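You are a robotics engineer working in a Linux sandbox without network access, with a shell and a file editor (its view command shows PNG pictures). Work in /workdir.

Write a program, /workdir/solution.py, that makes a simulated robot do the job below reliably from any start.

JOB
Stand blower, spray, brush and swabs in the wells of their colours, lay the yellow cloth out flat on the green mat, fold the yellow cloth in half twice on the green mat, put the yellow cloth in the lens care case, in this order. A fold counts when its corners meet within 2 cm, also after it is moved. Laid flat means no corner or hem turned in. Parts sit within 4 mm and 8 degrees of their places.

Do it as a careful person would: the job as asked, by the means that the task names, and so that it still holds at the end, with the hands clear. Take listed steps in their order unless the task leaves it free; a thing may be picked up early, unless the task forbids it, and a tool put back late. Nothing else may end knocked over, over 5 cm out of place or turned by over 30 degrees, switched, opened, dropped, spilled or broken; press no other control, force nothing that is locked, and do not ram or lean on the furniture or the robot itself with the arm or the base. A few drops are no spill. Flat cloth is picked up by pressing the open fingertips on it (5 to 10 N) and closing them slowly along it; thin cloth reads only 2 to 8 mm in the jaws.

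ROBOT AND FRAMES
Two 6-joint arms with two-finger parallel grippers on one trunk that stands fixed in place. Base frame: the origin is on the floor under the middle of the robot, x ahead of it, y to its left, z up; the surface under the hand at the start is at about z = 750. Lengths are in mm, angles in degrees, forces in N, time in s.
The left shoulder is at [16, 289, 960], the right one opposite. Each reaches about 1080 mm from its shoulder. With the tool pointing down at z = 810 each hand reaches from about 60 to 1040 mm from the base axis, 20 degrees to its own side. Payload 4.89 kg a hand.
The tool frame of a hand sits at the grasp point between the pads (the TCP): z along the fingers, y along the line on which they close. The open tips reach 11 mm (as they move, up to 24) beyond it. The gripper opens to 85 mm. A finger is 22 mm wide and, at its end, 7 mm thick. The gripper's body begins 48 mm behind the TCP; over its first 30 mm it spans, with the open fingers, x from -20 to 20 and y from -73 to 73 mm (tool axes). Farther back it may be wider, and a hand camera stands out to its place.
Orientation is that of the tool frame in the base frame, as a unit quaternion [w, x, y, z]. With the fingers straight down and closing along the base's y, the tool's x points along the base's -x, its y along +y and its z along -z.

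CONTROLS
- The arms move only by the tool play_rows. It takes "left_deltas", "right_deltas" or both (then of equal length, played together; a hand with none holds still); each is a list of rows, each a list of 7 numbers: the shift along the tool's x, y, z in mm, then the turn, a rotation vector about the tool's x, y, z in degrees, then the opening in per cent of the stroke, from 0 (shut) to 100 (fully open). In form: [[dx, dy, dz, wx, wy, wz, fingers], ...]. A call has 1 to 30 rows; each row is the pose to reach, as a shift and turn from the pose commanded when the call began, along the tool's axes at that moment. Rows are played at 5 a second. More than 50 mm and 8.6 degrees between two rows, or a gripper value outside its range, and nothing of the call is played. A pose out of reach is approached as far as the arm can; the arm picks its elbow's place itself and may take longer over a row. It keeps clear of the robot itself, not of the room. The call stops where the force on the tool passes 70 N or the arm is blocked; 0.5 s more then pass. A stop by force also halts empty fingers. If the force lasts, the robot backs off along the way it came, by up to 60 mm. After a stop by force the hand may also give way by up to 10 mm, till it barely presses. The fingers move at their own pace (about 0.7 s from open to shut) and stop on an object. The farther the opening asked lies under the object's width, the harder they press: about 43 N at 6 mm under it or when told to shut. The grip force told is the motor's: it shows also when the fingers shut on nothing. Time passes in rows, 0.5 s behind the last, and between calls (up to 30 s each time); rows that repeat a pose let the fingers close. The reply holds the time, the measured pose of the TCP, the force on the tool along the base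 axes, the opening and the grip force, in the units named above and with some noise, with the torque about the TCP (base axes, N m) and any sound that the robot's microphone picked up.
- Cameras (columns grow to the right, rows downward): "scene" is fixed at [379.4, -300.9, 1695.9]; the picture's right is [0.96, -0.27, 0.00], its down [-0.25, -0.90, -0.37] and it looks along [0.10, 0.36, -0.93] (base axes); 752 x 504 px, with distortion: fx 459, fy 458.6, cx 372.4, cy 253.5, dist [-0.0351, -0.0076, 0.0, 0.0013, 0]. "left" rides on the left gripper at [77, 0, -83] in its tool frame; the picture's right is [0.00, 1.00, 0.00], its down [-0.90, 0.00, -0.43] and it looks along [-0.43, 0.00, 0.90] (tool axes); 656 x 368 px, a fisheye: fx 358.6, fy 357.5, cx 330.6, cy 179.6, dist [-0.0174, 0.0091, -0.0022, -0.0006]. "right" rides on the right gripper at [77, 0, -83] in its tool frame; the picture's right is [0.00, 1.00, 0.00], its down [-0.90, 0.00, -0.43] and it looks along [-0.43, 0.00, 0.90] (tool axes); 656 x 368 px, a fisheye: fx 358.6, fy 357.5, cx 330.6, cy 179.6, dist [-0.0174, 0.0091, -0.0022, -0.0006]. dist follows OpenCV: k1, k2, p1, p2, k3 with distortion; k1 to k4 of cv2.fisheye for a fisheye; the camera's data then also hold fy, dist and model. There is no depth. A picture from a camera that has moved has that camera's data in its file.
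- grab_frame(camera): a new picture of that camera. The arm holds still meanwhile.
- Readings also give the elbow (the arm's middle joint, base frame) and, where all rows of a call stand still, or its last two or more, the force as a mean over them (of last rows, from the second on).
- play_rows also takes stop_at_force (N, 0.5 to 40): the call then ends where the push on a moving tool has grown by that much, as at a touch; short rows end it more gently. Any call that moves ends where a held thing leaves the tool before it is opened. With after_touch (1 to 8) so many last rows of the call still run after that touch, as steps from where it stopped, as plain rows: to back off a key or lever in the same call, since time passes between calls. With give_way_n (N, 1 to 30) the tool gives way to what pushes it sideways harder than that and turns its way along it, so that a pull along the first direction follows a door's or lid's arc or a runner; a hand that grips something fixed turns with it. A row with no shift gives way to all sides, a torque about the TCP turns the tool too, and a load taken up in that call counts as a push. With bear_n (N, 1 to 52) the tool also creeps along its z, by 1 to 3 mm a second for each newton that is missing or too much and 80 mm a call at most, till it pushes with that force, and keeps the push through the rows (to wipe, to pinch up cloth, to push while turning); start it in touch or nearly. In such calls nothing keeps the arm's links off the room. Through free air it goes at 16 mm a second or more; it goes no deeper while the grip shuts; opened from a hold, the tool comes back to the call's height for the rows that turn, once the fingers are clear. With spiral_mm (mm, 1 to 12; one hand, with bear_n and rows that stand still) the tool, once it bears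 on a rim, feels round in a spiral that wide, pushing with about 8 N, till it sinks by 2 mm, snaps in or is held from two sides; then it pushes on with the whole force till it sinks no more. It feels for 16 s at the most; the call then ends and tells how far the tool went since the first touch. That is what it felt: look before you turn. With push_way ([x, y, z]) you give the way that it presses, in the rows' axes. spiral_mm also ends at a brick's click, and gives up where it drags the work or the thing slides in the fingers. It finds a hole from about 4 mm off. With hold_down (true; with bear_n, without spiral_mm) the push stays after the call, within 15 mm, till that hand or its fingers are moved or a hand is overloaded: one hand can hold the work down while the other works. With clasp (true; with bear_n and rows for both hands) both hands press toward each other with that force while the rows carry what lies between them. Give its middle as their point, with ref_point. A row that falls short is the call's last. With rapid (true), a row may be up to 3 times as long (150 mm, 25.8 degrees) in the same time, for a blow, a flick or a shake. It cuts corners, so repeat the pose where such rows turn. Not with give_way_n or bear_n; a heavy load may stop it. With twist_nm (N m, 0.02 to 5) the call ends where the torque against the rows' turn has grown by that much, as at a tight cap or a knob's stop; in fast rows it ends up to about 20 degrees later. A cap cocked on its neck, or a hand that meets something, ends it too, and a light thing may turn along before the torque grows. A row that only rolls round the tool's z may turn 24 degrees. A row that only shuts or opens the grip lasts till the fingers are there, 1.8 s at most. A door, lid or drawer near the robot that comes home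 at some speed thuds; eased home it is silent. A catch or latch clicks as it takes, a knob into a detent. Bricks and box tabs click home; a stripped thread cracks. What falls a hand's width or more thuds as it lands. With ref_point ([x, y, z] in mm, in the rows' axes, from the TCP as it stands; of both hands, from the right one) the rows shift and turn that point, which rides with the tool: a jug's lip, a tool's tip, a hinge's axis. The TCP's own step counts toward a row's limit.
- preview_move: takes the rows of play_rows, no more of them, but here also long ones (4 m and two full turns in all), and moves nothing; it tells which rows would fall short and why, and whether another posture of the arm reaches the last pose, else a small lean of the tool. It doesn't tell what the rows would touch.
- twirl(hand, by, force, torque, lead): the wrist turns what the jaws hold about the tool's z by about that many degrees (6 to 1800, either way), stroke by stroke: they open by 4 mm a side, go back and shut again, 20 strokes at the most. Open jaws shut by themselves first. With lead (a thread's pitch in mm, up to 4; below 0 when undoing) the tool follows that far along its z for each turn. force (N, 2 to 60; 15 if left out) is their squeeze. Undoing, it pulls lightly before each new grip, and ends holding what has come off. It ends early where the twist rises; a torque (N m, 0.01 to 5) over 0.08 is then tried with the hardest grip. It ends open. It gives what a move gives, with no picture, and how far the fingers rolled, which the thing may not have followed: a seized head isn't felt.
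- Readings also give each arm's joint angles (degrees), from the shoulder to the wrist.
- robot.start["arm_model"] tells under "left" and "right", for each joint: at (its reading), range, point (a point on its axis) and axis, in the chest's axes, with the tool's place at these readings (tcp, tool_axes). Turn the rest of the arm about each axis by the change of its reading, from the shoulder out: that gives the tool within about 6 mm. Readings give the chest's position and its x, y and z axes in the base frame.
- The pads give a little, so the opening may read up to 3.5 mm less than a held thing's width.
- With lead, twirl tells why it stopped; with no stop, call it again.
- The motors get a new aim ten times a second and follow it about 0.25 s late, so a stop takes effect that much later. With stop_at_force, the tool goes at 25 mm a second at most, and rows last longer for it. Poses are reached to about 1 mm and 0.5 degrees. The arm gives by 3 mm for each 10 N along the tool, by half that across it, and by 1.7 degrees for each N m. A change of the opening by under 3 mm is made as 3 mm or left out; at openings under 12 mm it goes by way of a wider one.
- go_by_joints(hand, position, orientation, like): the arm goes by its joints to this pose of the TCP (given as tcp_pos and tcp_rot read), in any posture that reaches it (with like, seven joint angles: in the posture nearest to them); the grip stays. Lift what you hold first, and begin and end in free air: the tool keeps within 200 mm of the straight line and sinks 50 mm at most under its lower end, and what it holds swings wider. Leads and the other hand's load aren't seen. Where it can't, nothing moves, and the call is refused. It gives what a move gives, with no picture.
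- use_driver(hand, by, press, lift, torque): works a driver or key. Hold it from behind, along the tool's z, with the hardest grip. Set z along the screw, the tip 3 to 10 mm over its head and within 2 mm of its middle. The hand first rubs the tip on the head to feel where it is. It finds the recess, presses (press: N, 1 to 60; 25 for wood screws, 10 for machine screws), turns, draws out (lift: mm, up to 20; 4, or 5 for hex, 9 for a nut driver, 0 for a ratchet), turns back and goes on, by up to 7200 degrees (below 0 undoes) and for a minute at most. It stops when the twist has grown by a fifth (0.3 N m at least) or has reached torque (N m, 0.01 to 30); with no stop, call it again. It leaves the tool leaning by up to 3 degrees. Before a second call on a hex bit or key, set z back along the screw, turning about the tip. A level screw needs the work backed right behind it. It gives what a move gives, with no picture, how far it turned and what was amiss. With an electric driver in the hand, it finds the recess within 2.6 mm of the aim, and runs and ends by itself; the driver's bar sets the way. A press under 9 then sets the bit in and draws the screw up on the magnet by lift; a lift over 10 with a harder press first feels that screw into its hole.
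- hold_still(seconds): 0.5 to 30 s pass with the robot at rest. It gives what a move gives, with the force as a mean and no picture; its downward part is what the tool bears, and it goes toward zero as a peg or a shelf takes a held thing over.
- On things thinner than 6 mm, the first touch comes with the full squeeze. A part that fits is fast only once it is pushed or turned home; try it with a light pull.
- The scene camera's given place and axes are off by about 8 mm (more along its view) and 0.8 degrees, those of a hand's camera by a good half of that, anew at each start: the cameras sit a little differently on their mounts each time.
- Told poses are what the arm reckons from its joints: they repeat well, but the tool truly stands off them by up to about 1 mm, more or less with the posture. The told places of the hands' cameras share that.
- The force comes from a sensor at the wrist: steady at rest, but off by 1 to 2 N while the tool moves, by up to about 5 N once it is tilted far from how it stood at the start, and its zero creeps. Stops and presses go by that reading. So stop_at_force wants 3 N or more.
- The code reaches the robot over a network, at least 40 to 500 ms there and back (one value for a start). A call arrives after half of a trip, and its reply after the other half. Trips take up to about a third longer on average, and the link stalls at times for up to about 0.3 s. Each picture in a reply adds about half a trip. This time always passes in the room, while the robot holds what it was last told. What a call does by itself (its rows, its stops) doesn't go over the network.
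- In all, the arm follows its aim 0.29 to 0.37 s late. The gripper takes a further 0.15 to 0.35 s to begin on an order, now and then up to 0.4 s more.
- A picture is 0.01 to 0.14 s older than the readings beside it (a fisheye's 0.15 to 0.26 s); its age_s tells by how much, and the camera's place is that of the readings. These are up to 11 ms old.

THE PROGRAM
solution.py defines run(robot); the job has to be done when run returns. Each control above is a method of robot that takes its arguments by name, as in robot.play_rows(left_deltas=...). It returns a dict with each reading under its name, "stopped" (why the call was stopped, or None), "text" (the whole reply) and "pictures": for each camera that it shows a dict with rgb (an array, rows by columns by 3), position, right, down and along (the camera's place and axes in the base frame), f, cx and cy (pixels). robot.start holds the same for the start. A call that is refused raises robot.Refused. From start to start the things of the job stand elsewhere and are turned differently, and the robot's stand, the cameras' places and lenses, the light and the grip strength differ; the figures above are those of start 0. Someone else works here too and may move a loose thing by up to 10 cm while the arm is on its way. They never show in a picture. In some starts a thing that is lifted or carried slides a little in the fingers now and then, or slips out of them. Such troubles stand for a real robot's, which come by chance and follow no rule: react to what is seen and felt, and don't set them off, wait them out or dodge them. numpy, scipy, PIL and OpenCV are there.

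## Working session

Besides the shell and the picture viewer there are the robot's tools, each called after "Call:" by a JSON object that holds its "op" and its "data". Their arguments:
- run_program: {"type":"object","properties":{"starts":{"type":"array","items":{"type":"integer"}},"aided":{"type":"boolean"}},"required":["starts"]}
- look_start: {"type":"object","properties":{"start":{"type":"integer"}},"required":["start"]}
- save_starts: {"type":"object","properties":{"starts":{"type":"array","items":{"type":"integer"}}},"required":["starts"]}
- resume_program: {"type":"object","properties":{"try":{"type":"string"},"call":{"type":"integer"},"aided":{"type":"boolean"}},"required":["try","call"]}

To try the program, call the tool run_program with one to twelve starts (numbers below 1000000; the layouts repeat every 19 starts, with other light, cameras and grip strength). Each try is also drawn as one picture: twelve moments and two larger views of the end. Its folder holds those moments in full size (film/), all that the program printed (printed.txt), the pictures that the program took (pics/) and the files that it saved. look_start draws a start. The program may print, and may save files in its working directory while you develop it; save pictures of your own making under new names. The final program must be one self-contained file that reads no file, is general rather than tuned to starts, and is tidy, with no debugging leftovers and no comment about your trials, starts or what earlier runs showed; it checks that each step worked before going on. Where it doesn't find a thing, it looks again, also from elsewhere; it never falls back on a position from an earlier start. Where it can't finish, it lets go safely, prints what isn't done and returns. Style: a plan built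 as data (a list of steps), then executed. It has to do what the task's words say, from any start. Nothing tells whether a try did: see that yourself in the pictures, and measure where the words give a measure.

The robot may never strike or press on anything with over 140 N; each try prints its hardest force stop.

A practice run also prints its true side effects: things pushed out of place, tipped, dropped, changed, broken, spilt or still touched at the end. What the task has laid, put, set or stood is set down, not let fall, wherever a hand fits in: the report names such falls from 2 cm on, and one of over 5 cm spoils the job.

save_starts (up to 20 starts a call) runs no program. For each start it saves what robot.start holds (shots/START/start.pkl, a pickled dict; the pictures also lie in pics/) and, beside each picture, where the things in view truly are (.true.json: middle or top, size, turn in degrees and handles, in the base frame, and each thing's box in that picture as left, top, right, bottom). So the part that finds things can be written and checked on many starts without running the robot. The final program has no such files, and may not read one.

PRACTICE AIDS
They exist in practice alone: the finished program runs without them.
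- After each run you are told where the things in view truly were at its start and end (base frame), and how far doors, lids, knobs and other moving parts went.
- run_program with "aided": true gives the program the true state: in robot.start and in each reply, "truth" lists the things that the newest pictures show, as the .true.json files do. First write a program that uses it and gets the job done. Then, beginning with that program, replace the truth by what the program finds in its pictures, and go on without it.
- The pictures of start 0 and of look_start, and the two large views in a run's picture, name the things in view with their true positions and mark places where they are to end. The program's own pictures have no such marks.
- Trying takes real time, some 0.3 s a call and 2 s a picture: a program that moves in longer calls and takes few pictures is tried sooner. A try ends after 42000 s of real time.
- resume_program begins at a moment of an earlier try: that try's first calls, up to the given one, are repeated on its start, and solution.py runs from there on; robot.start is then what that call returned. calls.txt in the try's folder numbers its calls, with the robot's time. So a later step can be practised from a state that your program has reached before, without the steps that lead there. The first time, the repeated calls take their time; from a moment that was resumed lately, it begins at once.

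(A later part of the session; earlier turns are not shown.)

Call:
{"op": "run_program", "data": {"starts": [0,5,16,21,27,32,44,48,53,61,68,74], "aided": true}}

```text
start 0: the program ran to its end; ended at 563 s after 205 calls; force stops 0; side effects: none; picture: runs/017_start0/film.png
truly, at the start (base frame, mm): lens care case middle [581.0, 244.0, 766.0], turned -1.0 degrees; orange air blower middle [425.0, -238.0, 799.0], turned 104.0 degrees; blue spray bottle middle [510.0, -295.0, 791.0], turned 121.0 degrees; green lens brush middle [509.0, -173.0, 794.0], turned -173.0 degrees; purple swab tube middle [445.0, -330.0, 787.0], turned 134.0 degrees; yellow cloth middle [618.0, -223.0, 764.0], its own corners [[629.0, -134.0, 751.0], [566.0, -193.0, 751.0], [543.0, -328.0, 751.0], [720.0, -211.0, 751.0]], 39% lying open; green mat top [544.0, 60.0, 752.0], turned -90.0 degrees; lens care case top [580.0, 206.0, 757.0], turned -1.0 degrees; tilt foot middle [826.0, -306.0, 857.0], turned -78.0 degrees; lens cap middle [783.0, -383.0, 822.0], turned -78.0 degrees; focus ring middle [792.0, -381.0, 822.0], turned to 20.0 degrees (shut 0.0, open 120.0); rubber foot middle [831.0, -172.0, 868.0], turned -78.0 degrees; rubber foot middle [880.0, -395.0, 868.0], turned -78.0 degrees; projector middle [917.0, -270.0, 810.0], turned -78.0 degrees; console power button middle [824.0, 107.0, 788.0], slid to -0.0 (shut 0.0, open 2.0); dust filter middle [915.0, -125.0, 817.0], turned -78.0 degrees
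truly, at the end (base frame, mm): lens care case middle [574.0, 354.0, 765.0], turned 3.0 degrees; orange air blower middle [501.0, 448.0, 804.0], turned 161.0 degrees; blue spray bottle middle [551.0, 450.0, 797.0], turned 124.0 degrees; green lens brush middle [596.0, 453.0, 799.0], turned -166.0 degrees; purple swab tube middle [757.0, -13.0, 764.0], turned -88.0 degrees; yellow cloth middle [491.0, 41.0, 767.0], its own corners [[452.0, -62.0, 771.0], [536.0, -1.0, 753.0], [559.0, 178.0, 757.0], [542.0, -32.0, 767.0]], 35% lying open; green mat top [544.0, 60.0, 752.0], turned -90.0 degrees; lens care case top [576.0, 316.0, 756.0], turned 3.0 degrees; folded orange t-shirt middle [258.0, 790.0, 771.0], turned 1.0 degrees; folded orange t-shirt middle [255.0, 781.0, 750.0], turned -1.0 degrees; remote control middle [770.0, 500.0, 759.0], turned -6.0 degrees; games console middle [958.0, 215.0, 777.0], turned -90.0 degrees
truly, parts that move: focus ring turns from 0 (shut) to 120 (open) degrees: 20 at the start, 20 to 20 on the way, 20 at the end; console power button slides from 0 (shut) to 2 (open) mm: -0 at the start, -0 to -0 on the way, -0 at the end
exception

start 5: the program ran to its end; ended at 724 s after 331 calls; force stops 0; side effects: lk swabs on the floor; picture: runs/017_start5/film.png
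truly, at the start (base frame, mm): lens care case middle [655.0, 334.0, 765.0], turned 18.0 degrees; orange air blower middle [534.0, -201.0, 799.0], turned 83.0 degrees; blue spray bottle middle [614.0, -150.0, 791.0], turned 131.0 degrees; green lens brush middle [590.0, -218.0, 794.0], turned -27.0 degrees; purple swab tube middle [609.0, -388.0, 787.0], turned -173.0 degrees; yellow cloth middle [719.0, -285.0, 763.0], its own corners [[709.0, -178.0, 751.0], [659.0, -261.0, 751.0], [654.0, -389.0, 759.0], [792.0, -293.0, 751.0]], 38% lying open; green mat top [644.0, 60.0, 752.0], turned -90.0 degrees; lens care case top [667.0, 298.0, 756.0], turned 18.0 degrees; lens cap middle [883.0, -383.0, 822.0], turned -78.0 degrees; tilt foot middle [926.0, -306.0, 857.0], turned -78.0 degrees; rubber foot middle [931.0, -172.0, 868.0], turned -78.0 degrees; focus ring middle [892.0, -381.0, 822.0], turned to 20.0 degrees (shut 0.0, open 120.0)
truly, at the end (base frame, mm): lens care case middle [636.0, 385.0, 764.0], turned 22.0 degrees; orange air blower middle [537.0, 450.0, 804.0], turned 97.0 degrees; blue spray bottle middle [583.0, 469.0, 796.0], turned 118.0 degrees; green lens brush middle [902.0, 164.0, 761.0], turned 1.0 degrees; purple swab tube middle [353.0, -434.0, 14.0], turned -178.0 degrees; yellow cloth middle [636.0, 355.0, 773.0], its own corners [[621.0, 372.0, 758.0], [619.0, 401.0, 756.0], [624.0, 418.0, 762.0], [643.0, 420.0, 756.0]], 18% lying open; green mat top [644.0, 60.0, 752.0], turned -90.0 degrees; lens care case top [649.0, 350.0, 755.0], turned 22.0 degrees; white power plug middle [541.0, -653.0, 755.0], turned 0.0 degrees; folded orange t-shirt middle [358.0, 790.0, 771.0], turned 1.0 degrees; folded orange t-shirt middle [355.0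, 781.0, 750.0], turned -1.0 degrees; white power plug middle [583.0, -653.0, 755.0], turned 0.0 degrees; red video plug middle [626.0, -653.0, 756.0], turned 0.0 degrees; white power lead middle [562.0, -781.0, 753.0]; red video plug middle [668.0, -653.0, 756.0], turned 0.0 degrees
truly, parts that move: focus ring turns from 0 (shut) to 120 (open) degrees: 20 at the start, 20 to 20 on the way, 20 at the end; console power button slides from 0 (shut) to 2 (open) mm: -0 at the start, -0 to -0 on the way, -0 at the end; brown spares box right lid wing turns from 90 (shut) to 0 (open) degrees: 0 at the start, 0 to 0 on the way, 0 at the end; brown spares box lid flap turns from 90 (shut) to 0 (open) degrees: 0 at the start, 0 to 0 on the way, 0 at the end
the brush does not stand in its well
the swabs does not stand in its well
spoiled pack

start 16: the program ran to its end; ended at 890 s after 366 calls; force stops 1, the hardest at 70 N; side effects: lk swabs on the floor; picture: runs/017_start16/film.png
truly, at the start (base frame, mm): lens care case middle [718.0, 335.0, 764.0], turned -176.0 degrees; orange air blower middle [590.0, -203.0, 799.0], turned -51.0 degrees; blue spray bottle middle [669.0, -206.0, 791.0], turned -21.0 degrees; green lens brush middle [670.0, -489.0, 794.0], turned 11.0 degrees; purple swab tube middle [626.0, -326.0, 787.0], turned 119.0 degrees; yellow cloth middle [785.0, -330.0, 765.0], its own corners [[777.0, -229.0, 751.0], [725.0, -305.0, 751.0], [754.0, -456.0, 770.0], [852.0, -302.0, 751.0]], 38% lying open; green mat top [694.0, 10.0, 752.0], turned -90.0 degrees; lens care case top [715.0, 373.0, 755.0], turned -176.0 degrees; rubber foot middle [981.0, -222.0, 868.0], turned -78.0 degrees; lens cap middle [933.0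, -433.0, 822.0], turned -78.0 degrees; tilt foot middle [976.0, -356.0, 857.0], turned -78.0 degrees; focus ring middle [942.0, -431.0, 822.0], turned to 20.0 degrees (shut 0.0, open 120.0)
truly, at the end (base frame, mm): lens care case middle [723.0, 349.0, 764.0], turned -178.0 degrees; orange air blower middle [794.0, 253.0, 804.0], turned -49.0 degrees; blue spray bottle middle [638.0, 193.0, 765.0], turned 90.0 degrees; green lens brush middle [699.0, 250.0, 799.0], turned 14.0 degrees; purple swab tube middle [299.0, -652.0, 14.0], turned 153.0 degrees; yellow cloth middle [699.0, 15.0, 754.0], its own corners [[586.0, 144.0, 753.0], [569.0, -100.0, 753.0], [811.0, -113.0, 762.0], [812.0, 127.0, 753.0]], 95% lying open; green mat top [694.0, 10.0, 752.0], turned -90.0 degrees; lens care case top [722.0, 386.0, 755.0], turned -178.0 degrees; console power button middle [974.0, 57.0, 788.0], slid to -0.0 (shut 0.0, open 2.0); rubber foot middle [981.0, -222.0, 868.0], turned -78.0 degrees; dust filter middle [1065.0, -175.0, 817.0], turned -78.0 degrees; tilt foot middle [976.0, -356.0, 857.0], turned -78.0 degrees; games console middle [1108.0, 165.0, 777.0], turned -90.0 degrees; rubber foot middle [1136.0, -188.0, 868.0], turned -78.0 degrees; projector middle [1067.0, -320.0, 810.0], turned -78.0 degrees; lens cap middle [933.0, -433.0, 822.0], turned -78.0 degrees
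truly, parts that move: focus ring turns from 0 (shut) to 120 (open) degrees: 20 at the start, 20 to 20 on the way, 20 at the end; brown spares box lid flap turns from 90 (shut) to 0 (open) degrees: 0 at the start, 0 to 0 on the way, 0 at the end; console power button slides from 0 (shut) to 2 (open) mm: -0 at the start, -0 to -0 on the way, -0 at the end; brown spares box lid turns from 90 (shut) to 0 (open) degrees: -0 at the start, -0 to -0 on the way, -0 at the end
the spray does not stand in its well
the brush does not stand in its well
the swabs does not stand in its well
exception

start 21: the program ran to its end; ended at 548 s after 232 calls; force stops 0; side effects: none; picture: runs/017_start21/film.png
truly, at the start (base frame, mm): lens care case middle [632.0, 308.0, 765.0], turned 0.0 degrees; orange air blower middle [570.0, -324.0, 799.0], turned -5.0 degrees; blue spray bottle middle [489.0, -293.0, 791.0], turned -83.0 degrees; green lens brush middle [546.0, -163.0, 794.0], turned 32.0 degrees; purple swab tube middle [628.0, -374.0, 787.0], turned 69.0 degrees; yellow cloth middle [674.0, -245.0, 764.0], its own corners [[681.0, -145.0, 751.0], [632.0, -225.0, 751.0], [621.0, -288.0, 782.0], [767.0, -212.0, 753.0]], 33% lying open; green mat top [594.0, 60.0, 752.0], turned -90.0 degrees; lens care case top [632.0, 270.0, 757.0], turned 0.0 degrees; lens cap middle [833.0, -383.0, 822.0], turned -78.0 degrees; focus ring middle [842.0, -381.0, 822.0], turned to 20.0 degrees (shut 0.0, open 120.0); tilt foot middle [876.0, -306.0, 857.0], turned -78.0 degrees; console power button middle [874.0, 107.0, 788.0], slid to -0.0 (shut 0.0, open 2.0); rubber foot middle [930.0, -395.0, 868.0], turned -78.0 degrees; rubber foot middle [881.0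, -172.0, 868.0], turned -78.0 degrees; red video plug middle [576.0, -653.0, 756.0], turned 0.0 degrees; red video plug middle [618.0, -653.0, 756.0], turned 0.0 degrees
truly, at the end (base frame, mm): lens care case middle [632.0, 354.0, 765.0], turned 0.0 degrees; orange air blower middle [564.0, 451.0, 804.0], turned -7.0 degrees; blue spray bottle middle [614.0, 451.0, 797.0], turned -83.0 degrees; green lens brush middle [659.0, 451.0, 799.0], turned 32.0 degrees; purple swab tube middle [703.0, 451.0, 792.0], turned 77.0 degrees; yellow cloth middle [605.0, 52.0, 754.0], its own corners [[486.0, 174.0, 753.0], [489.0, -70.0, 753.0], [720.0, -69.0, 760.0], [703.0, 171.0, 753.0]], 94% lying open; green mat top [594.0, 60.0, 752.0], turned -90.0 degrees; lens care case top [632.0, 316.0, 756.0], turned 0.0 degrees; console power button middle [874.0, 107.0, 788.0], slid to -0.0 (shut 0.0, open 2.0); rubber foot middle [881.0, -172.0, 868.0], turned -78.0 degrees; tilt foot middle [876.0, -306.0, 857.0], turned -78.0 degrees; games console middle [1008.0, 215.0, 777.0], turned -90.0 degrees; projector middle [967.0, -270.0, 810.0], turned -78.0 degrees; lens cap middle [833.0, -383.0, 822.0], turned -78.0 degrees; focus ring middle [842.0, -381.0, 822.0], turned to 20.0 degrees (shut 0.0, open 120.0); remote control middle [820.0, 500.0, 759.0], turned -6.0 degrees
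truly, parts that move: focus ring turns from 0 (shut) to 120 (open) degrees: 20 at the start, 20 to 20 on the way, 20 at the end; console power button slides from 0 (shut) to 2 (open) mm: -0 at the start, -0 to -0 on the way, -0 at the end
exception

start 27: the program ran to its end; ended at 599 s after 269 calls; force stops 1, the hardest at 70 N; side effects: lk swabs on the floor; picture: runs/017_start27/film.png
truly, at the start (base frame, mm): lens care case middle [535.0, 241.0, 766.0], turned 98.0 degrees; orange air blower middle [434.0, -193.0, 799.0], turned -11.0 degrees; blue spray bottle middle [387.0, -275.0, 791.0], turned -33.0 degrees; green lens brush middle [414.0, -354.0, 794.0], turned 131.0 degrees; purple swab tube middle [521.0, -438.0, 787.0], turned 177.0 degrees; yellow cloth middle [576.0, -239.0, 766.0], its own corners [[583.0, -146.0, 751.0], [531.0, -217.0, 751.0], [508.0, -351.0, 751.0], [670.0, -214.0, 754.0]], 37% lying open; green mat top [494.0, 60.0, 752.0], turned -90.0 degrees; lens care case top [572.0, 246.0, 757.0], turned 98.0 degrees; lens cap middle [733.0, -383.0, 822.0], turned -78.0 degrees; focus ring middle [742.0, -381.0, 822.0], turned to 20.0 degrees (shut 0.0, open 120.0); tilt foot middle [776.0, -306.0, 857.0], turned -78.0 degrees; console power button middle [774.0, 107.0, 788.0], slid to -0.0 (shut 0.0, open 2.0); rubber foot middle [830.0, -395.0, 868.0], turned -78.0 degrees; rubber foot middle [781.0, -172.0, 868.0], turned -78.0 degrees; red video plug middle [518.0, -653.0, 756.0], turned 0.0 degrees; red video plug middle [476.0, -653.0, 756.0], turned 0.0 degrees
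truly, at the end (base frame, mm): lens care case middle [540.0, 345.0, 765.0], turned 102.0 degrees; orange air blower middle [459.0, 259.0, 806.0], turned -3.0 degrees; blue spray bottle middle [448.0, 307.0, 798.0], turned -32.0 degrees; green lens brush middle [438.0, 350.0, 800.0], turned 137.0 degrees; purple swab tube middle [-254.0, 516.0, 14.0], turned 101.0 degrees; yellow cloth middle [480.0, 47.0, 754.0], its own corners [[379.0, 170.0, 753.0], [378.0, -69.0, 753.0], [595.0, -76.0, 753.0], [602.0, 169.0, 753.0]], 93% lying open; green mat top [494.0, 60.0, 752.0], turned -90.0 degrees; lens care case top [576.0, 353.0, 756.0], turned 102.0 degrees; console power button middle [774.0, 107.0, 788.0], slid to -0.0 (shut 0.0, open 2.0); rubber foot middle [781.0, -172.0, 868.0], turned -78.0 degrees
truly, parts that move: focus ring turns from 0 (shut) to 120 (open) degrees: 20 at the start, 20 to 20 on the way, 20 at the end; console power button slides from 0 (shut) to 2 (open) mm: -0 at the start, -0 to -0 on the way, -0 at the end
the swabs does not stand in its well
exception

start 32: the program ran to its end; ended at 513 s after 227 calls; force stops 0; side effects: none; picture: runs/017_start32/film.png
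truly, at the start (base frame, mm): lens care case middle [686.0, 236.0, 766.0], turned 17.0 degrees; orange air blower middle [633.0, -134.0, 799.0], turned -4.0 degrees; blue spray bottle middle [664.0, -414.0, 791.0], turned -11.0 degrees; green lens brush middle [640.0, -336.0, 794.0], turned 91.0 degrees; purple swab tube middle [512.0, -217.0, 787.0], turned 13.0 degrees; yellow cloth middle [704.0, -283.0, 767.0], its own corners [[706.0, -197.0, 751.0], [660.0, -270.0, 751.0], [655.0, -398.0, 754.0], [789.0, -246.0, 752.0]], 34% lying open; green mat top [644.0, 60.0, 752.0], turned -90.0 degrees; lens care case top [697.0, 200.0, 757.0], turned 17.0 degrees
truly, at the end (base frame, mm): lens care case middle [716.0, 374.0, 765.0], turned 18.0 degrees; orange air blower middle [621.0, 447.0, 804.0], turned -2.0 degrees; blue spray bottle middle [669.0, 462.0, 797.0], turned -7.0 degrees; green lens brush middle [712.0, 477.0, 799.0], turned 96.0 degrees; purple swab tube middle [757.0, 467.0, 788.0], turned -11.0 degrees; yellow cloth middle [622.0, 34.0, 755.0], its own corners [[516.0, 164.0, 763.0], [527.0, -54.0, 756.0], [732.0, -98.0, 753.0], [748.0, 147.0, 753.0]], 93% lying open; green mat top [644.0, 60.0, 752.0], turned -90.0 degrees; lens care case top [727.0, 339.0, 756.0], turned 18.0 degrees; console power button middle [924.0, 107.0, 788.0], slid to -0.0 (shut 0.0, open 2.0); rubber foot middle [931.0, -172.0, 868.0], turned -78.0 degrees
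truly, parts that move: focus ring turns from 0 (shut) to 120 (open) degrees: 20 at the start, 20 to 20 on the way, 20 at the end; console power button slides from 0 (shut) to 2 (open) mm: -0 at the start, -0 to -0 on the way, -0 at the end; brown spares box lid flap turns from 90 (shut) to 0 (open) degrees: 0 at the start, 0 to 0 on the way, 0 at the end; brown spares box right lid wing turns from 90 (shut) to 0 (open) degrees: 0 at the start, 0 to 0 on the way, 0 at the end
exception

start 44: the program ran to its end; ended at 658 s after 241 calls; force stops 0; side effects: none; picture: runs/017_start44/film.png
truly, at the start (base frame, mm): lens care case middle [779.0, 188.0, 766.0], turned -112.0 degrees; orange air blower middle [614.0, -219.0, 799.0], turned 144.0 degrees; blue spray bottle middle [587.0, -312.0, 791.0], turned 30.0 degrees; green lens brush middle [746.0, -441.0, 794.0], turned 32.0 degrees; purple swab tube middle [692.0, -414.0, 787.0], turned -162.0 degrees; yellow cloth middle [755.0, -267.0, 765.0], its own corners [[762.0, -189.0, 751.0], [713.0, -253.0, 751.0], [686.0, -376.0, 751.0], [854.0, -250.0, 751.0]], 39% lying open; green mat top [694.0, 10.0, 752.0], turned -90.0 degrees; lens care case top [744.0, 202.0, 757.0], turned -112.0 degrees; lens cap middle [933.0, -433.0, 822.0], turned -78.0 degrees; focus ring middle [942.0, -431.0, 822.0], turned to 20.0 degrees (shut 0.0, open 120.0); white power plug middle [591.0, -703.0, 755.0], turned 0.0 degrees; white power plug middle [633.0, -703.0, 755.0], turned 0.0 degrees; tilt foot middle [976.0, -356.0, 857.0], turned -77.0 degrees; red video plug middle [676.0, -703.0, 756.0], turned 0.0 degrees; red video plug middle [718.0, -703.0, 756.0], turned 0.0 degrees
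truly, at the end (base frame, mm): lens care case middle [776.0, 331.0, 765.0], turned -134.0 degrees; orange air blower middle [895.0, 312.0, 804.0], turned 141.0 degrees; blue spray bottle middle [860.0, 276.0, 797.0], turned 29.0 degrees; green lens brush middle [829.0, 243.0, 800.0], turned 37.0 degrees; purple swab tube middle [798.0, 212.0, 794.0], turned -157.0 degrees; yellow cloth middle [680.0, -103.0, 765.0], its own corners [[611.0, -169.0, 751.0], [719.0, -129.0, 753.0], [654.0, -105.0, 756.0], [627.0, -149.0, 777.0]], 28% lying open; green mat top [694.0, 10.0, 752.0], turned -90.0 degrees; lens care case top [749.0, 357.0, 756.0], turned -134.0 degrees; rubber foot middle [981.0, -222.0, 868.0], turned -78.0 degrees; tilt foot middle [976.0, -356.0, 857.0], turned -77.0 degrees; dust filter middle [1065.0, -175.0, 817.0], turned -78.0 degrees; lens cap middle [933.0, -433.0, 822.0], turned -78.0 degrees; focus ring middle [942.0, -431.0, 822.0], turned to 20.0 degrees (shut 0.0, open 120.0); white power plug middle [591.0, -703.0, 755.0], turned 0.0 degrees; white power plug middle [633.0, -703.0, 755.0], turned 0.0 degrees; projector middle [1067.0, -320.0, 810.0], turned -78.0 degrees
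truly, parts that move: focus ring turns from 0 (shut) to 120 (open) degrees: 20 at the start, 20 to 20 on the way, 20 at the end; console power button slides from 0 (shut) to 2 (open) mm: -0 at the start, -0 to -0 on the way, -0 at the end; brown spares box lid flap turns from 90 (shut) to 0 (open) degrees: 0 at the start, 0 to 0 on the way, 0 at the end
exception

start 48: the program ran to its end; ended at 703 s after 276 calls; force stops 0; side effects: none; picture: runs/017_start48/film.png
truly, at the start (base frame, mm): lens care case middle [677.0, 358.0, 764.0], turned -167.0 degrees; orange air blower middle [550.0, -219.0, 799.0], turned -122.0 degrees; blue spray bottle middle [656.0, -496.0, 791.0], turned -118.0 degrees; green lens brush middle [639.0, -185.0, 794.0], turned -177.0 degrees; purple swab tube middle [548.0, -328.0, 787.0], turned 178.0 degrees; yellow cloth middle [724.0, -309.0, 765.0], its own corners [[720.0, -208.0, 751.0], [664.0, -280.0, 751.0], [680.0, -420.0, 780.0], [819.0, -265.0, 754.0]], 38% lying open; green mat top [644.0, 10.0, 752.0], turned -90.0 degrees; lens care case top [668.0, 395.0, 755.0], turned -167.0 degrees; lens cap middle [883.0, -433.0, 822.0], turned -78.0 degrees; focus ring middle [892.0, -431.0, 822.0], turned to 20.0 degrees (shut 0.0, open 120.0); tilt foot middle [926.0, -356.0, 857.0], turned -78.0 degrees; rubber foot middle [980.0, -445.0, 868.0], turned -78.0 degrees; rubber foot middle [931.0, -222.0, 868.0], turned -78.0 degrees; red video plug middle [668.0, -703.0, 756.0], turned 0.0 degrees; projector middle [1017.0, -320.0, 810.0], turned -78.0 degrees; red video plug middle [626.0, -703.0, 756.0], turned 0.0 degrees
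truly, at the end (base frame, mm): lens care case middle [677.0, 358.0, 764.0], turned -167.0 degrees; orange air blower middle [688.0, 197.0, 776.0], turned 101.0 degrees; blue spray bottle middle [716.0, 266.0, 796.0], turned -114.0 degrees; green lens brush middle [672.0, 256.0, 799.0], turned -176.0 degrees; purple swab tube middle [630.0, 245.0, 792.0], turned -178.0 degrees; yellow cloth middle [663.0, 12.0, 754.0], its own corners [[556.0, 141.0, 753.0], [535.0, -101.0, 753.0], [766.0, -116.0, 754.0], [766.0, 111.0, 753.0]], 93% lying open; green mat top [644.0, 10.0, 752.0], turned -90.0 degrees; lens care case top [668.0, 394.0, 755.0], turned -167.0 degrees; rubber foot middle [931.0, -222.0, 868.0], turned -78.0 degrees; dust filter middle [1015.0, -175.0, 817.0], turned -78.0 degrees; tilt foot middle [926.0, -356.0, 857.0], turned -78.0 degrees; games console middle [1058.0, 165.0, 777.0], turned -90.0 degrees; projector middle [1017.0, -320.0, 810.0], turned -78.0 degrees; lens cap middle [883.0, -433.0, 822.0], turned -78.0 degrees; focus ring middle [892.0, -431.0, 822.0], turned to 20.0 degrees (shut 0.0, open 120.0); remote control middle [870.0, 450.0, 759.0], turned -6.0 degrees
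truly, parts that move: focus ring turns from 0 (shut) to 120 (open) degrees: 20 at the start, 20 to 20 on the way, 20 at the end; brown spares box lid flap turns from 90 (shut) to 0 (open) degrees: 0 at the start, 0 to 0 on the way, 0 at the end; brown spares box right lid wing turns from 90 (shut) to 0 (open) degrees: 0 at the start, 0 to 0 on the way, 0 at the end; console power button slides from 0 (shut) to 2 (open) mm: -0 at the start, -0 to -0 on the way, -0 at the end
the blower does not stand in its well
exception

start 53: the program ran to its end; ended at 638 s after 267 calls; force stops 0; side effects: none; picture: runs/017_start53/film.png
truly, at the start (base frame, mm): lens care case middle [517.0, 356.0, 764.0], turned 20.0 degrees; orange air blower middle [426.0, -242.0, 799.0], turned -129.0 degrees; blue spray bottle middle [417.0, -390.0, 791.0], turned 133.0 degrees; green lens brush middle [384.0, -331.0, 794.0], turned -175.0 degrees; purple swab tube middle [484.0, -167.0, 787.0], turned 22.0 degrees; yellow cloth middle [567.0, -329.0, 764.0], its own corners [[554.0, -232.0, 751.0], [510.0, -308.0, 751.0], [509.0, -442.0, 751.0], [653.0, -320.0, 751.0]], 39% lying open; green mat top [494.0, 10.0, 752.0], turned -90.0 degrees; lens care case top [529.0, 320.0, 755.0], turned 20.0 degrees; tilt foot middle [776.0, -356.0, 857.0], turned -78.0 degrees; lens cap middle [733.0, -433.0, 822.0], turned -78.0 degrees; focus ring middle [742.0, -431.0, 822.0], turned to 20.0 degrees (shut 0.0, open 120.0); rubber foot middle [781.0, -222.0, 868.0], turned -78.0 degrees; projector middle [867.0, -320.0, 810.0], turned -78.0 degrees; console power button middle [774.0, 57.0, 788.0], slid to -0.0 (shut 0.0, open 2.0); dust filter middle [865.0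, -175.0, 817.0], turned -78.0 degrees; rubber foot middle [936.0, -188.0, 868.0], turned -78.0 degrees
truly, at the end (base frame, mm): lens care case middle [517.0, 356.0, 764.0], turned 20.0 degrees; orange air blower middle [419.0, 423.0, 804.0], turned -128.0 degrees; blue spray bottle middle [466.0, 441.0, 796.0], turned 130.0 degrees; green lens brush middle [507.0, 457.0, 799.0], turned -169.0 degrees; purple swab tube middle [617.0, 437.0, 780.0], turned -69.0 degrees; yellow cloth middle [504.0, 307.0, 775.0], its own corners [[463.0, 283.0, 756.0], [536.0, 249.0, 756.0], [535.0, 381.0, 762.0], [515.0, 356.0, 756.0]], 22% lying open; green mat top [494.0, 10.0, 752.0], turned -90.0 degrees; lens care case top [529.0, 320.0, 755.0], turned 20.0 degrees; white power plug middle [391.0, -703.0, 755.0], turned 0.0 degrees; white power plug middle [433.0, -703.0, 755.0], turned 0.0 degrees; red video plug middle [476.0, -703.0, 756.0], turned 0.0 degrees; folded orange t-shirt middle [208.0, 740.0, 771.0], turned 1.0 degrees; red video plug middle [518.0, -703.0, 756.0], turned 0.0 degrees; folded orange t-shirt middle [205.0, 731.0, 750.0], turned -1.0 degrees; white power lead middle [412.0, -831.0, 753.0]; red video lead middle [497.0, -831.0, 753.0]
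truly, parts that move: focus ring turns from 0 (shut) to 120 (open) degrees: 20 at the start, 20 to 20 on the way, 20 at the end; console power button slides from 0 (shut) to 2 (open) mm: -0 at the start, -0 to -0 on the way, -0 at the end
the swabs does not stand in its well

start 61: the program ran to its end; ended at 638 s after 240 calls; force stops 0; side effects: none; picture: runs/017_start61/film.png
truly, at the start (base frame, mm): lens care case middle [523.0, 428.0, 764.0], turned 93.0 degrees; orange air blower middle [439.0, -151.0, 799.0], turned -53.0 degrees; blue spray bottle middle [507.0, -338.0, 791.0], turned -77.0 degrees; green lens brush middle [398.0, -89.0, 794.0], turned 117.0 degrees; purple swab tube middle [481.0, -261.0, 787.0], turned 85.0 degrees; yellow cloth middle [589.0, -212.0, 765.0], its own corners [[587.0, -122.0, 751.0], [534.0, -188.0, 751.0], [537.0, -277.0, 759.0], [685.0, -175.0, 753.0]], 35% lying open; green mat top [494.0, 110.0, 752.0], turned -90.0 degrees; lens care case top [560.0, 430.0, 755.0], turned 93.0 degrees; tilt foot middle [776.0, -256.0, 857.0], turned -78.0 degrees; lens cap middle [733.0, -333.0, 822.0], turned -78.0 degrees; rubber foot middle [830.0, -345.0, 868.0], turned -78.0 degrees; focus ring middle [742.0, -331.0, 822.0], turned to 20.0 degrees (shut 0.0, open 120.0); rubber foot middle [781.0, -122.0, 868.0], turned -78.0 degrees; projector middle [867.0, -220.0, 810.0], turned -78.0 degrees; rubber foot middle [985.0, -311.0, 868.0], turned -78.0 degrees; console power button middle [774.0, 157.0, 788.0], slid to -0.0 (shut 0.0, open 2.0)
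truly, at the end (base frame, mm): lens care case middle [523.0, 428.0, 764.0], turned 93.0 degrees; orange air blower middle [429.0, 354.0, 804.0], turned -48.0 degrees; blue spray bottle middle [425.0, 405.0, 796.0], turned -63.0 degrees; green lens brush middle [423.0, 450.0, 799.0], turned 115.0 degrees; purple swab tube middle [421.0, 494.0, 792.0], turned 86.0 degrees; yellow cloth middle [509.0, 394.0, 771.0], its own corners [[471.0, 406.0, 756.0], [478.0, 431.0, 756.0], [464.0, 453.0, 771.0], [479.0, 451.0, 756.0]], 25% lying open; green mat top [494.0, 110.0, 752.0], turned -90.0 degrees; lens care case top [560.0, 430.0, 755.0], turned 93.0 degrees; white power plug middle [391.0, -603.0, 755.0], turned 0.0 degrees; white power plug middle [433.0, -603.0, 755.0], turned 0.0 degrees; red video plug middle [476.0, -603.0, 756.0], turned 0.0 degrees; red video plug middle [518.0, -603.0, 756.0], turned 0.0 degrees; white power lead middle [412.0, -731.0, 753.0]; red video lead middle [497.0, -731.0, 753.0]; folded orange t-shirt middle [208.0, 840.0, 771.0], turned 1.0 degrees; folded orange t-shirt middle [205.0, 831.0, 750.0], turned -1.0 degrees
truly, parts that move: focus ring turns from 0 (shut) to 120 (open) degrees: 20 at the start, 20 to 20 on the way, 20 at the end; console power button slides from 0 (shut) to 2 (open) mm: -0 at the start, -0 to -0 on the way, -0 at the end
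spoiled pack

start 68: the program ran to its end; ended at 540 s after 217 calls; force stops 0; side effects: none; picture: runs/017_start68/film.png
truly, at the start (base frame, mm): lens care case middle [635.0, 244.0, 766.0], turned -118.0 degrees; orange air blower middle [485.0, -208.0, 799.0], turned -145.0 degrees; blue spray bottle middle [476.0, -395.0, 791.0], turned -52.0 degrees; green lens brush middle [478.0, -319.0, 794.0], turned -140.0 degrees; purple swab tube middle [405.0, -113.0, 787.0], turned 56.0 degrees; yellow cloth middle [648.0, -225.0, 767.0], its own corners [[638.0, -135.0, 751.0], [592.0, -211.0, 751.0], [638.0, -351.0, 788.0], [716.0, -186.0, 753.0]], 37% lying open; green mat top [544.0, 60.0, 752.0], turned -90.0 degrees; lens care case top [602.0, 262.0, 757.0], turned -118.0 degrees; lens cap middle [783.0, -383.0, 822.0], turned -78.0 degrees; focus ring middle [792.0, -381.0, 822.0], turned to 20.0 degrees (shut 0.0, open 120.0); tilt foot middle [826.0, -306.0, 857.0], turned -78.0 degrees; rubber foot middle [880.0, -395.0, 868.0], turned -78.0 degrees; rubber foot middle [831.0, -172.0, 868.0], turned -78.0 degrees; console power button middle [824.0, 107.0, 788.0], slid to -0.0 (shut 0.0, open 2.0); projector middle [917.0, -270.0, 810.0], turned -78.0 degrees; red video plug middle [568.0, -653.0, 756.0], turned 0.0 degrees
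truly, at the end (base frame, mm): lens care case middle [664.0, 343.0, 765.0], turned -118.0 degrees; orange air blower middle [784.0, 357.0, 804.0], turned -144.0 degrees; blue spray bottle middle [759.0, 312.0, 797.0], turned -49.0 degrees; green lens brush middle [738.0, 274.0, 800.0], turned -144.0 degrees; purple swab tube middle [717.0, 235.0, 794.0], turned 54.0 degrees; yellow cloth middle [555.0, 58.0, 754.0], its own corners [[435.0, 182.0, 753.0], [434.0, -65.0, 753.0], [652.0, -65.0, 753.0], [660.0, 179.0, 753.0]], 92% lying open; green mat top [544.0, 60.0, 752.0], turned -90.0 degrees; lens care case top [631.0, 361.0, 756.0], turned -118.0 degrees; console power button middle [824.0, 116.0, 788.0], slid to -0.0 (shut 0.0, open 2.0); rubber foot middle [831.0, -172.0, 868.0], turned -78.0 degrees; dust filter middle [915.0, -125.0, 817.0], turned -78.0 degrees; tilt foot middle [826.0, -306.0, 857.0], turned -78.0 degrees; games console middle [962.0, 218.0, 777.0], turned -93.0 degrees; rubber foot middle [986.0, -138.0, 868.0], turned -78.0 degrees; projector middle [917.0, -270.0, 810.0], turned -78.0 degrees; lens cap middle [783.0, -383.0, 822.0], turned -78.0 degrees
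truly, parts that move: focus ring turns from 0 (shut) to 120 (open) degrees: 20 at the start, 20 to 20 on the way, 20 at the end; console power button slides from 0 (shut) to 2 (open) mm: -0 at the start, -0 to -0 on the way, -0 at the end
exception

start 74: the program ran to its end; ended at 547 s after 217 calls; force stops 0; side effects: none; picture: runs/017_start74/film.png
truly, at the start (base frame, mm): lens care case middle [797.0, 215.0, 765.0], turned 80.0 degrees; orange air blower middle [661.0, -475.0, 799.0], turned 91.0 degrees; blue spray bottle middle [587.0, -208.0, 791.0], turned -20.0 degrees; green lens brush middle [587.0, -262.0, 794.0], turned -132.0 degrees; purple swab tube middle [636.0, -199.0, 787.0], turned 93.0 degrees; yellow cloth middle [781.0, -315.0, 763.0], its own corners [[766.0, -223.0, 751.0], [715.0, -295.0, 751.0], [744.0, -444.0, 757.0], [883.0, -283.0, 751.0]], 43% lying open; green mat top [694.0, 10.0, 752.0], turned -90.0 degrees; lens care case top [834.0, 208.0, 757.0], turned 80.0 degrees; white power plug middle [591.0, -703.0, 755.0], turned 0.0 degrees; white power plug middle [633.0, -703.0, 755.0], turned 0.0 degrees
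truly, at the end (base frame, mm): lens care case middle [773.0, 273.0, 765.0], turned 82.0 degrees; orange air blower middle [667.0, 218.0, 806.0], turned 93.0 degrees; blue spray bottle middle [673.0, 268.0, 798.0], turned 14.0 degrees; green lens brush middle [680.0, 313.0, 800.0], turned -124.0 degrees; purple swab tube middle [685.0, 357.0, 792.0], turned 95.0 degrees; yellow cloth middle [705.0, 2.0, 754.0], its own corners [[585.0, 125.0, 753.0], [587.0, -121.0, 757.0], [810.0, -122.0, 753.0], [810.0, 121.0, 753.0]], 96% lying open; green mat top [694.0, 10.0, 752.0], turned -90.0 degrees; lens care case top [811.0, 268.0, 756.0], turned 82.0 degrees; console power button middle [974.0, 57.0, 788.0], slid to -0.0 (shut 0.0, open 2.0); rubber foot middle [981.0, -222.0, 868.0], turned -78.0 degrees; dust filter middle [1065.0, -175.0, 817.0], turned -78.0 degrees; tilt foot middle [976.0, -356.0, 857.0], turned -77.0 degrees; games console middle [1108.0, 165.0, 777.0], turned -90.0 degrees; rubber foot middle [1136.0, -187.0, 868.0], turned -78.0 degrees; projector middle [1067.0, -320.0, 810.0], turned -78.0 degrees; lens cap middle [933.0, -433.0, 822.0], turned -78.0 degrees
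truly, parts that move: brown spares box right lid wing turns from 90 (shut) to 0 (open) degrees: 0 at the start, 0 to 0 on the way, 0 at the end; brown spares box lid flap turns from 90 (shut) to 0 (open) degrees: 0 at the start, 0 to 0 on the way, 0 at the end; brown spares box lid turns from 90 (shut) to 0 (open) degrees: -0 at the start, -0 to -0 on the way, -0 at the end; focus ring turns from 0 (shut) to 120 (open) degrees: 20 at the start, 20 to 20 on the way, 20 at the end; console power button slides from 0 (shut) to 2 (open) mm: -0 at the start, -0 to -0 on the way, -0 at the end
exception
```

```bash
cd /workdir; for s in 0 5 16 21 27 32 44 48 53 61 68 74; do echo "== $s: $(grep -E 'outline|DONE [lfp]|SPOILED|TAUT|^lib|Trouble:|Error' runs/017_start$s/log.txt | sed -E 's/^\[[0-9]+ [0-9.|]+\] //; s/outline area ([0-9.]+).*/\1/; s/TAUT ([0-9]+).*/t\1/; s/.*Trouble: //' | tr '\n' ' ' | cut -c1-260)"; done; python3 dev/cm.py 7 017:21:1 017:68:1 017:74:1; python3 -c "
import cv2; im=cv2.imread('/tmp/m.jpg'); cv2.imwrite('/tmp/m.jpg',cv2.resize(im,None,fx=.72,fy=.72,interpolation=cv2.INTER_AREA))"
```

```text
== 0: 0.37 0.34 t180 0.87 t214 0.93 t210 0.96 t204 0.94 t210 0.92 t200 0.96 the yellow cloth does not lie flat 
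== 5: 0.34 0.41 t264 0.64 t198 0.94 t215 0.96 t214 0.97 DONE lay_flat 0.5 DONE fold_once 0.29 DONE fold_again 0.2 SPOILED pack 
== 16: 0.37 0.43 t286 0.43 0.43 t182 0.86 t220 0.93 t217 0.95 t218 0.95 t222 the yellow cloth does not lie flat 
== 21: 0.3 0.4 t179 0.83 t218 0.94 t222 0.93 t201 0.99 t221 0.97 t219 0.95 t216 the yellow cloth does not lie flat 
== 27: 0.35 0.36 t275 0.44 0.44 0.45 0.45 t179 0.77 t220 0.95 t217 the yellow cloth does not lie flat 
== 32: 0.32 0.42 t283 0.39 t266 0.4 t179 0.72 t216 0.94 t202 0.95 t219 0.98 t208 the yellow cloth does not lie flat 
== 44: 0.37 0.41 t146 0.52 t201 0.91 0.91 t218 0.83 t191 0.94 t216 0.93 the yellow cloth does not lie flat 
== 48: 0.37 0.45 t170 0.93 t216 0.93 t216 0.96 t207 0.97 t213 0.93 t207 0.97 t214 the yellow cloth does not lie flat 
== 53: 0.38 0.42 t279 0.51 t180 0.95 t214 0.93 t219 0.96 DONE lay_flat 0.5 DONE fold_once 0.28 DONE fold_again 0.24 DONE pack 
== 61: 0.33 0.38 t223 0.77 t218 0.94 t210 0.94 t217 0.94 t201 0.94 t213 0.98 DONE lay_flat 0.48 DONE fold_once 0.25 DONE fold_again 0.26 0.26 SPOILED pack 
== 68: 0.36 0.53 t165 0.94 t211 0.94 t226 0.96 t208 0.99 t211 0.97 t216 0.94 t209 the yellow cloth does not lie flat 
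== 74: 0.42 0.49 t277 0.54 t190 0.9 t218 0.93 t192 0.96 t201 0.96 t215 0.94 t216 the yellow cloth does not lie flat 
```

View /tmp/m.jpg

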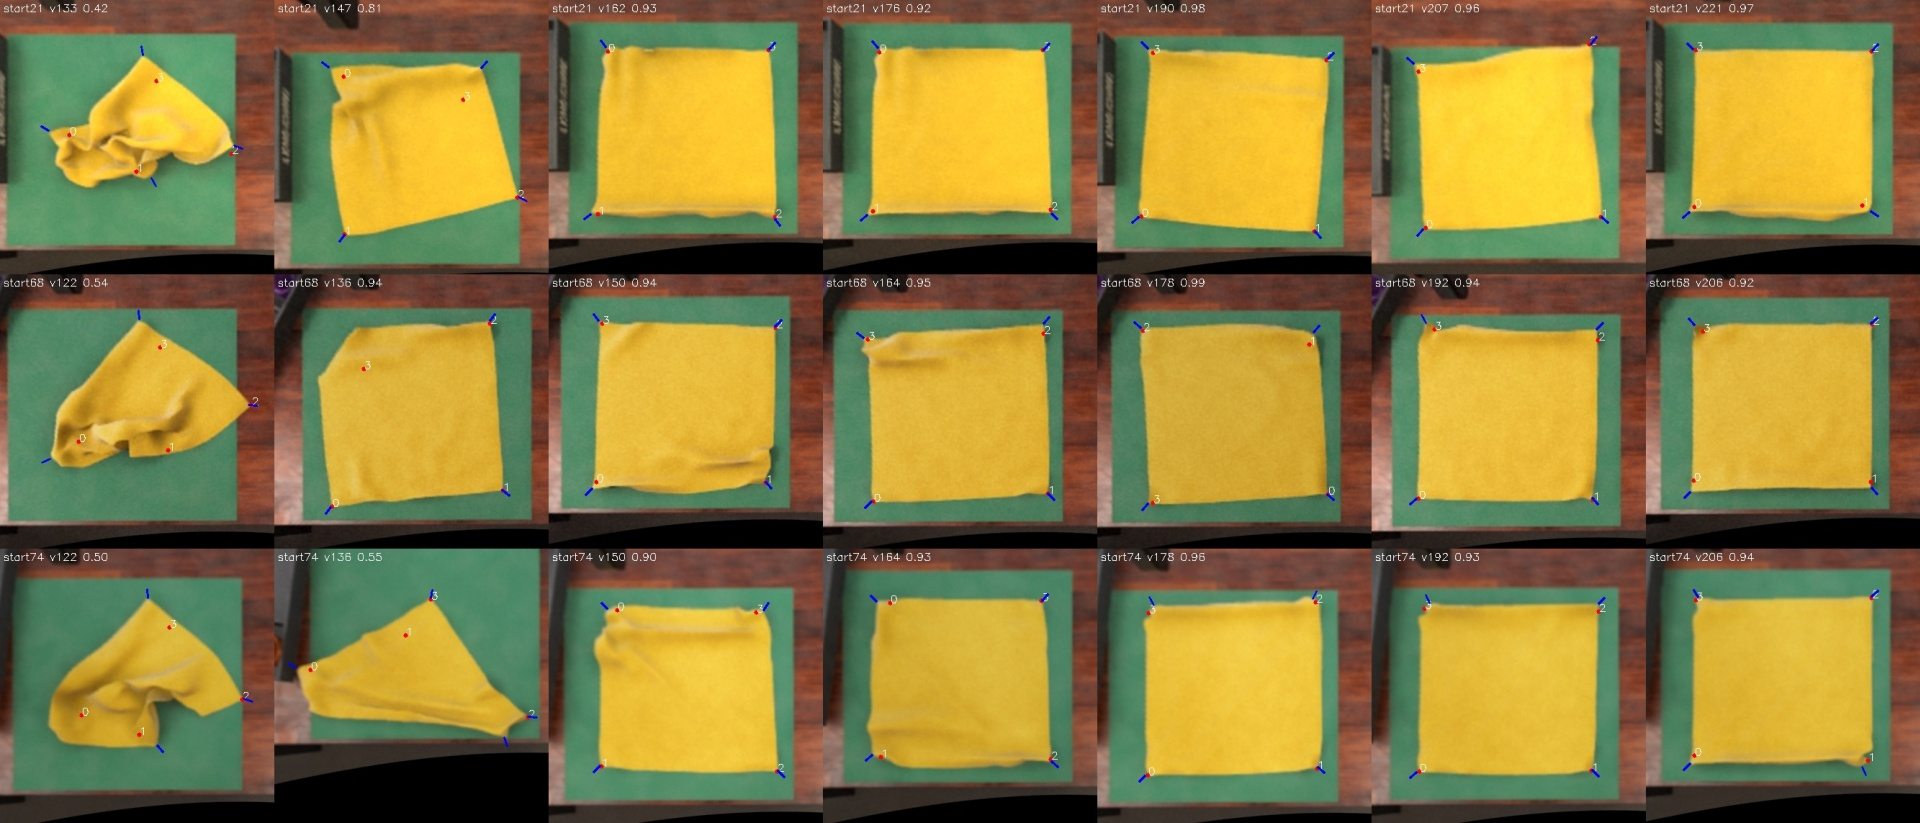

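```bash
cd /workdir; ls; ls dev dev/src; wc -l dev/src/*
```

```text
dev
pics
plotl.py
runs
shots
solution.py
start0
summ.py
summ.txt
truth.py
dev:
a1.py
a2.py
a3.py
a4.py
a5.py
a6.py
a7.py
base0.py
cl0.py
cm.py
counter
crop.py
devhooks.py
e1.py
e10.py
e11.py
e12.py
e2.py
e3.py
e4.py
e5.py
e6.py
e7.py
e8.py
e9.py
lg.sh
lib.py
lib0.py
mk.sh
mock.py
mont.py
mounts5.pkl
src
vis0.py
x0.py
x1.py

dev/src:
10_camera.py
20_vision.py
30_motion.py
40_items.py
50_cloth.py
  216 dev/src/10_camera.py
  396 dev/src/20_vision.py
  173 dev/src/30_motion.py
  410 dev/src/40_items.py
  472 dev/src/50_cloth.py
 1667 total
```

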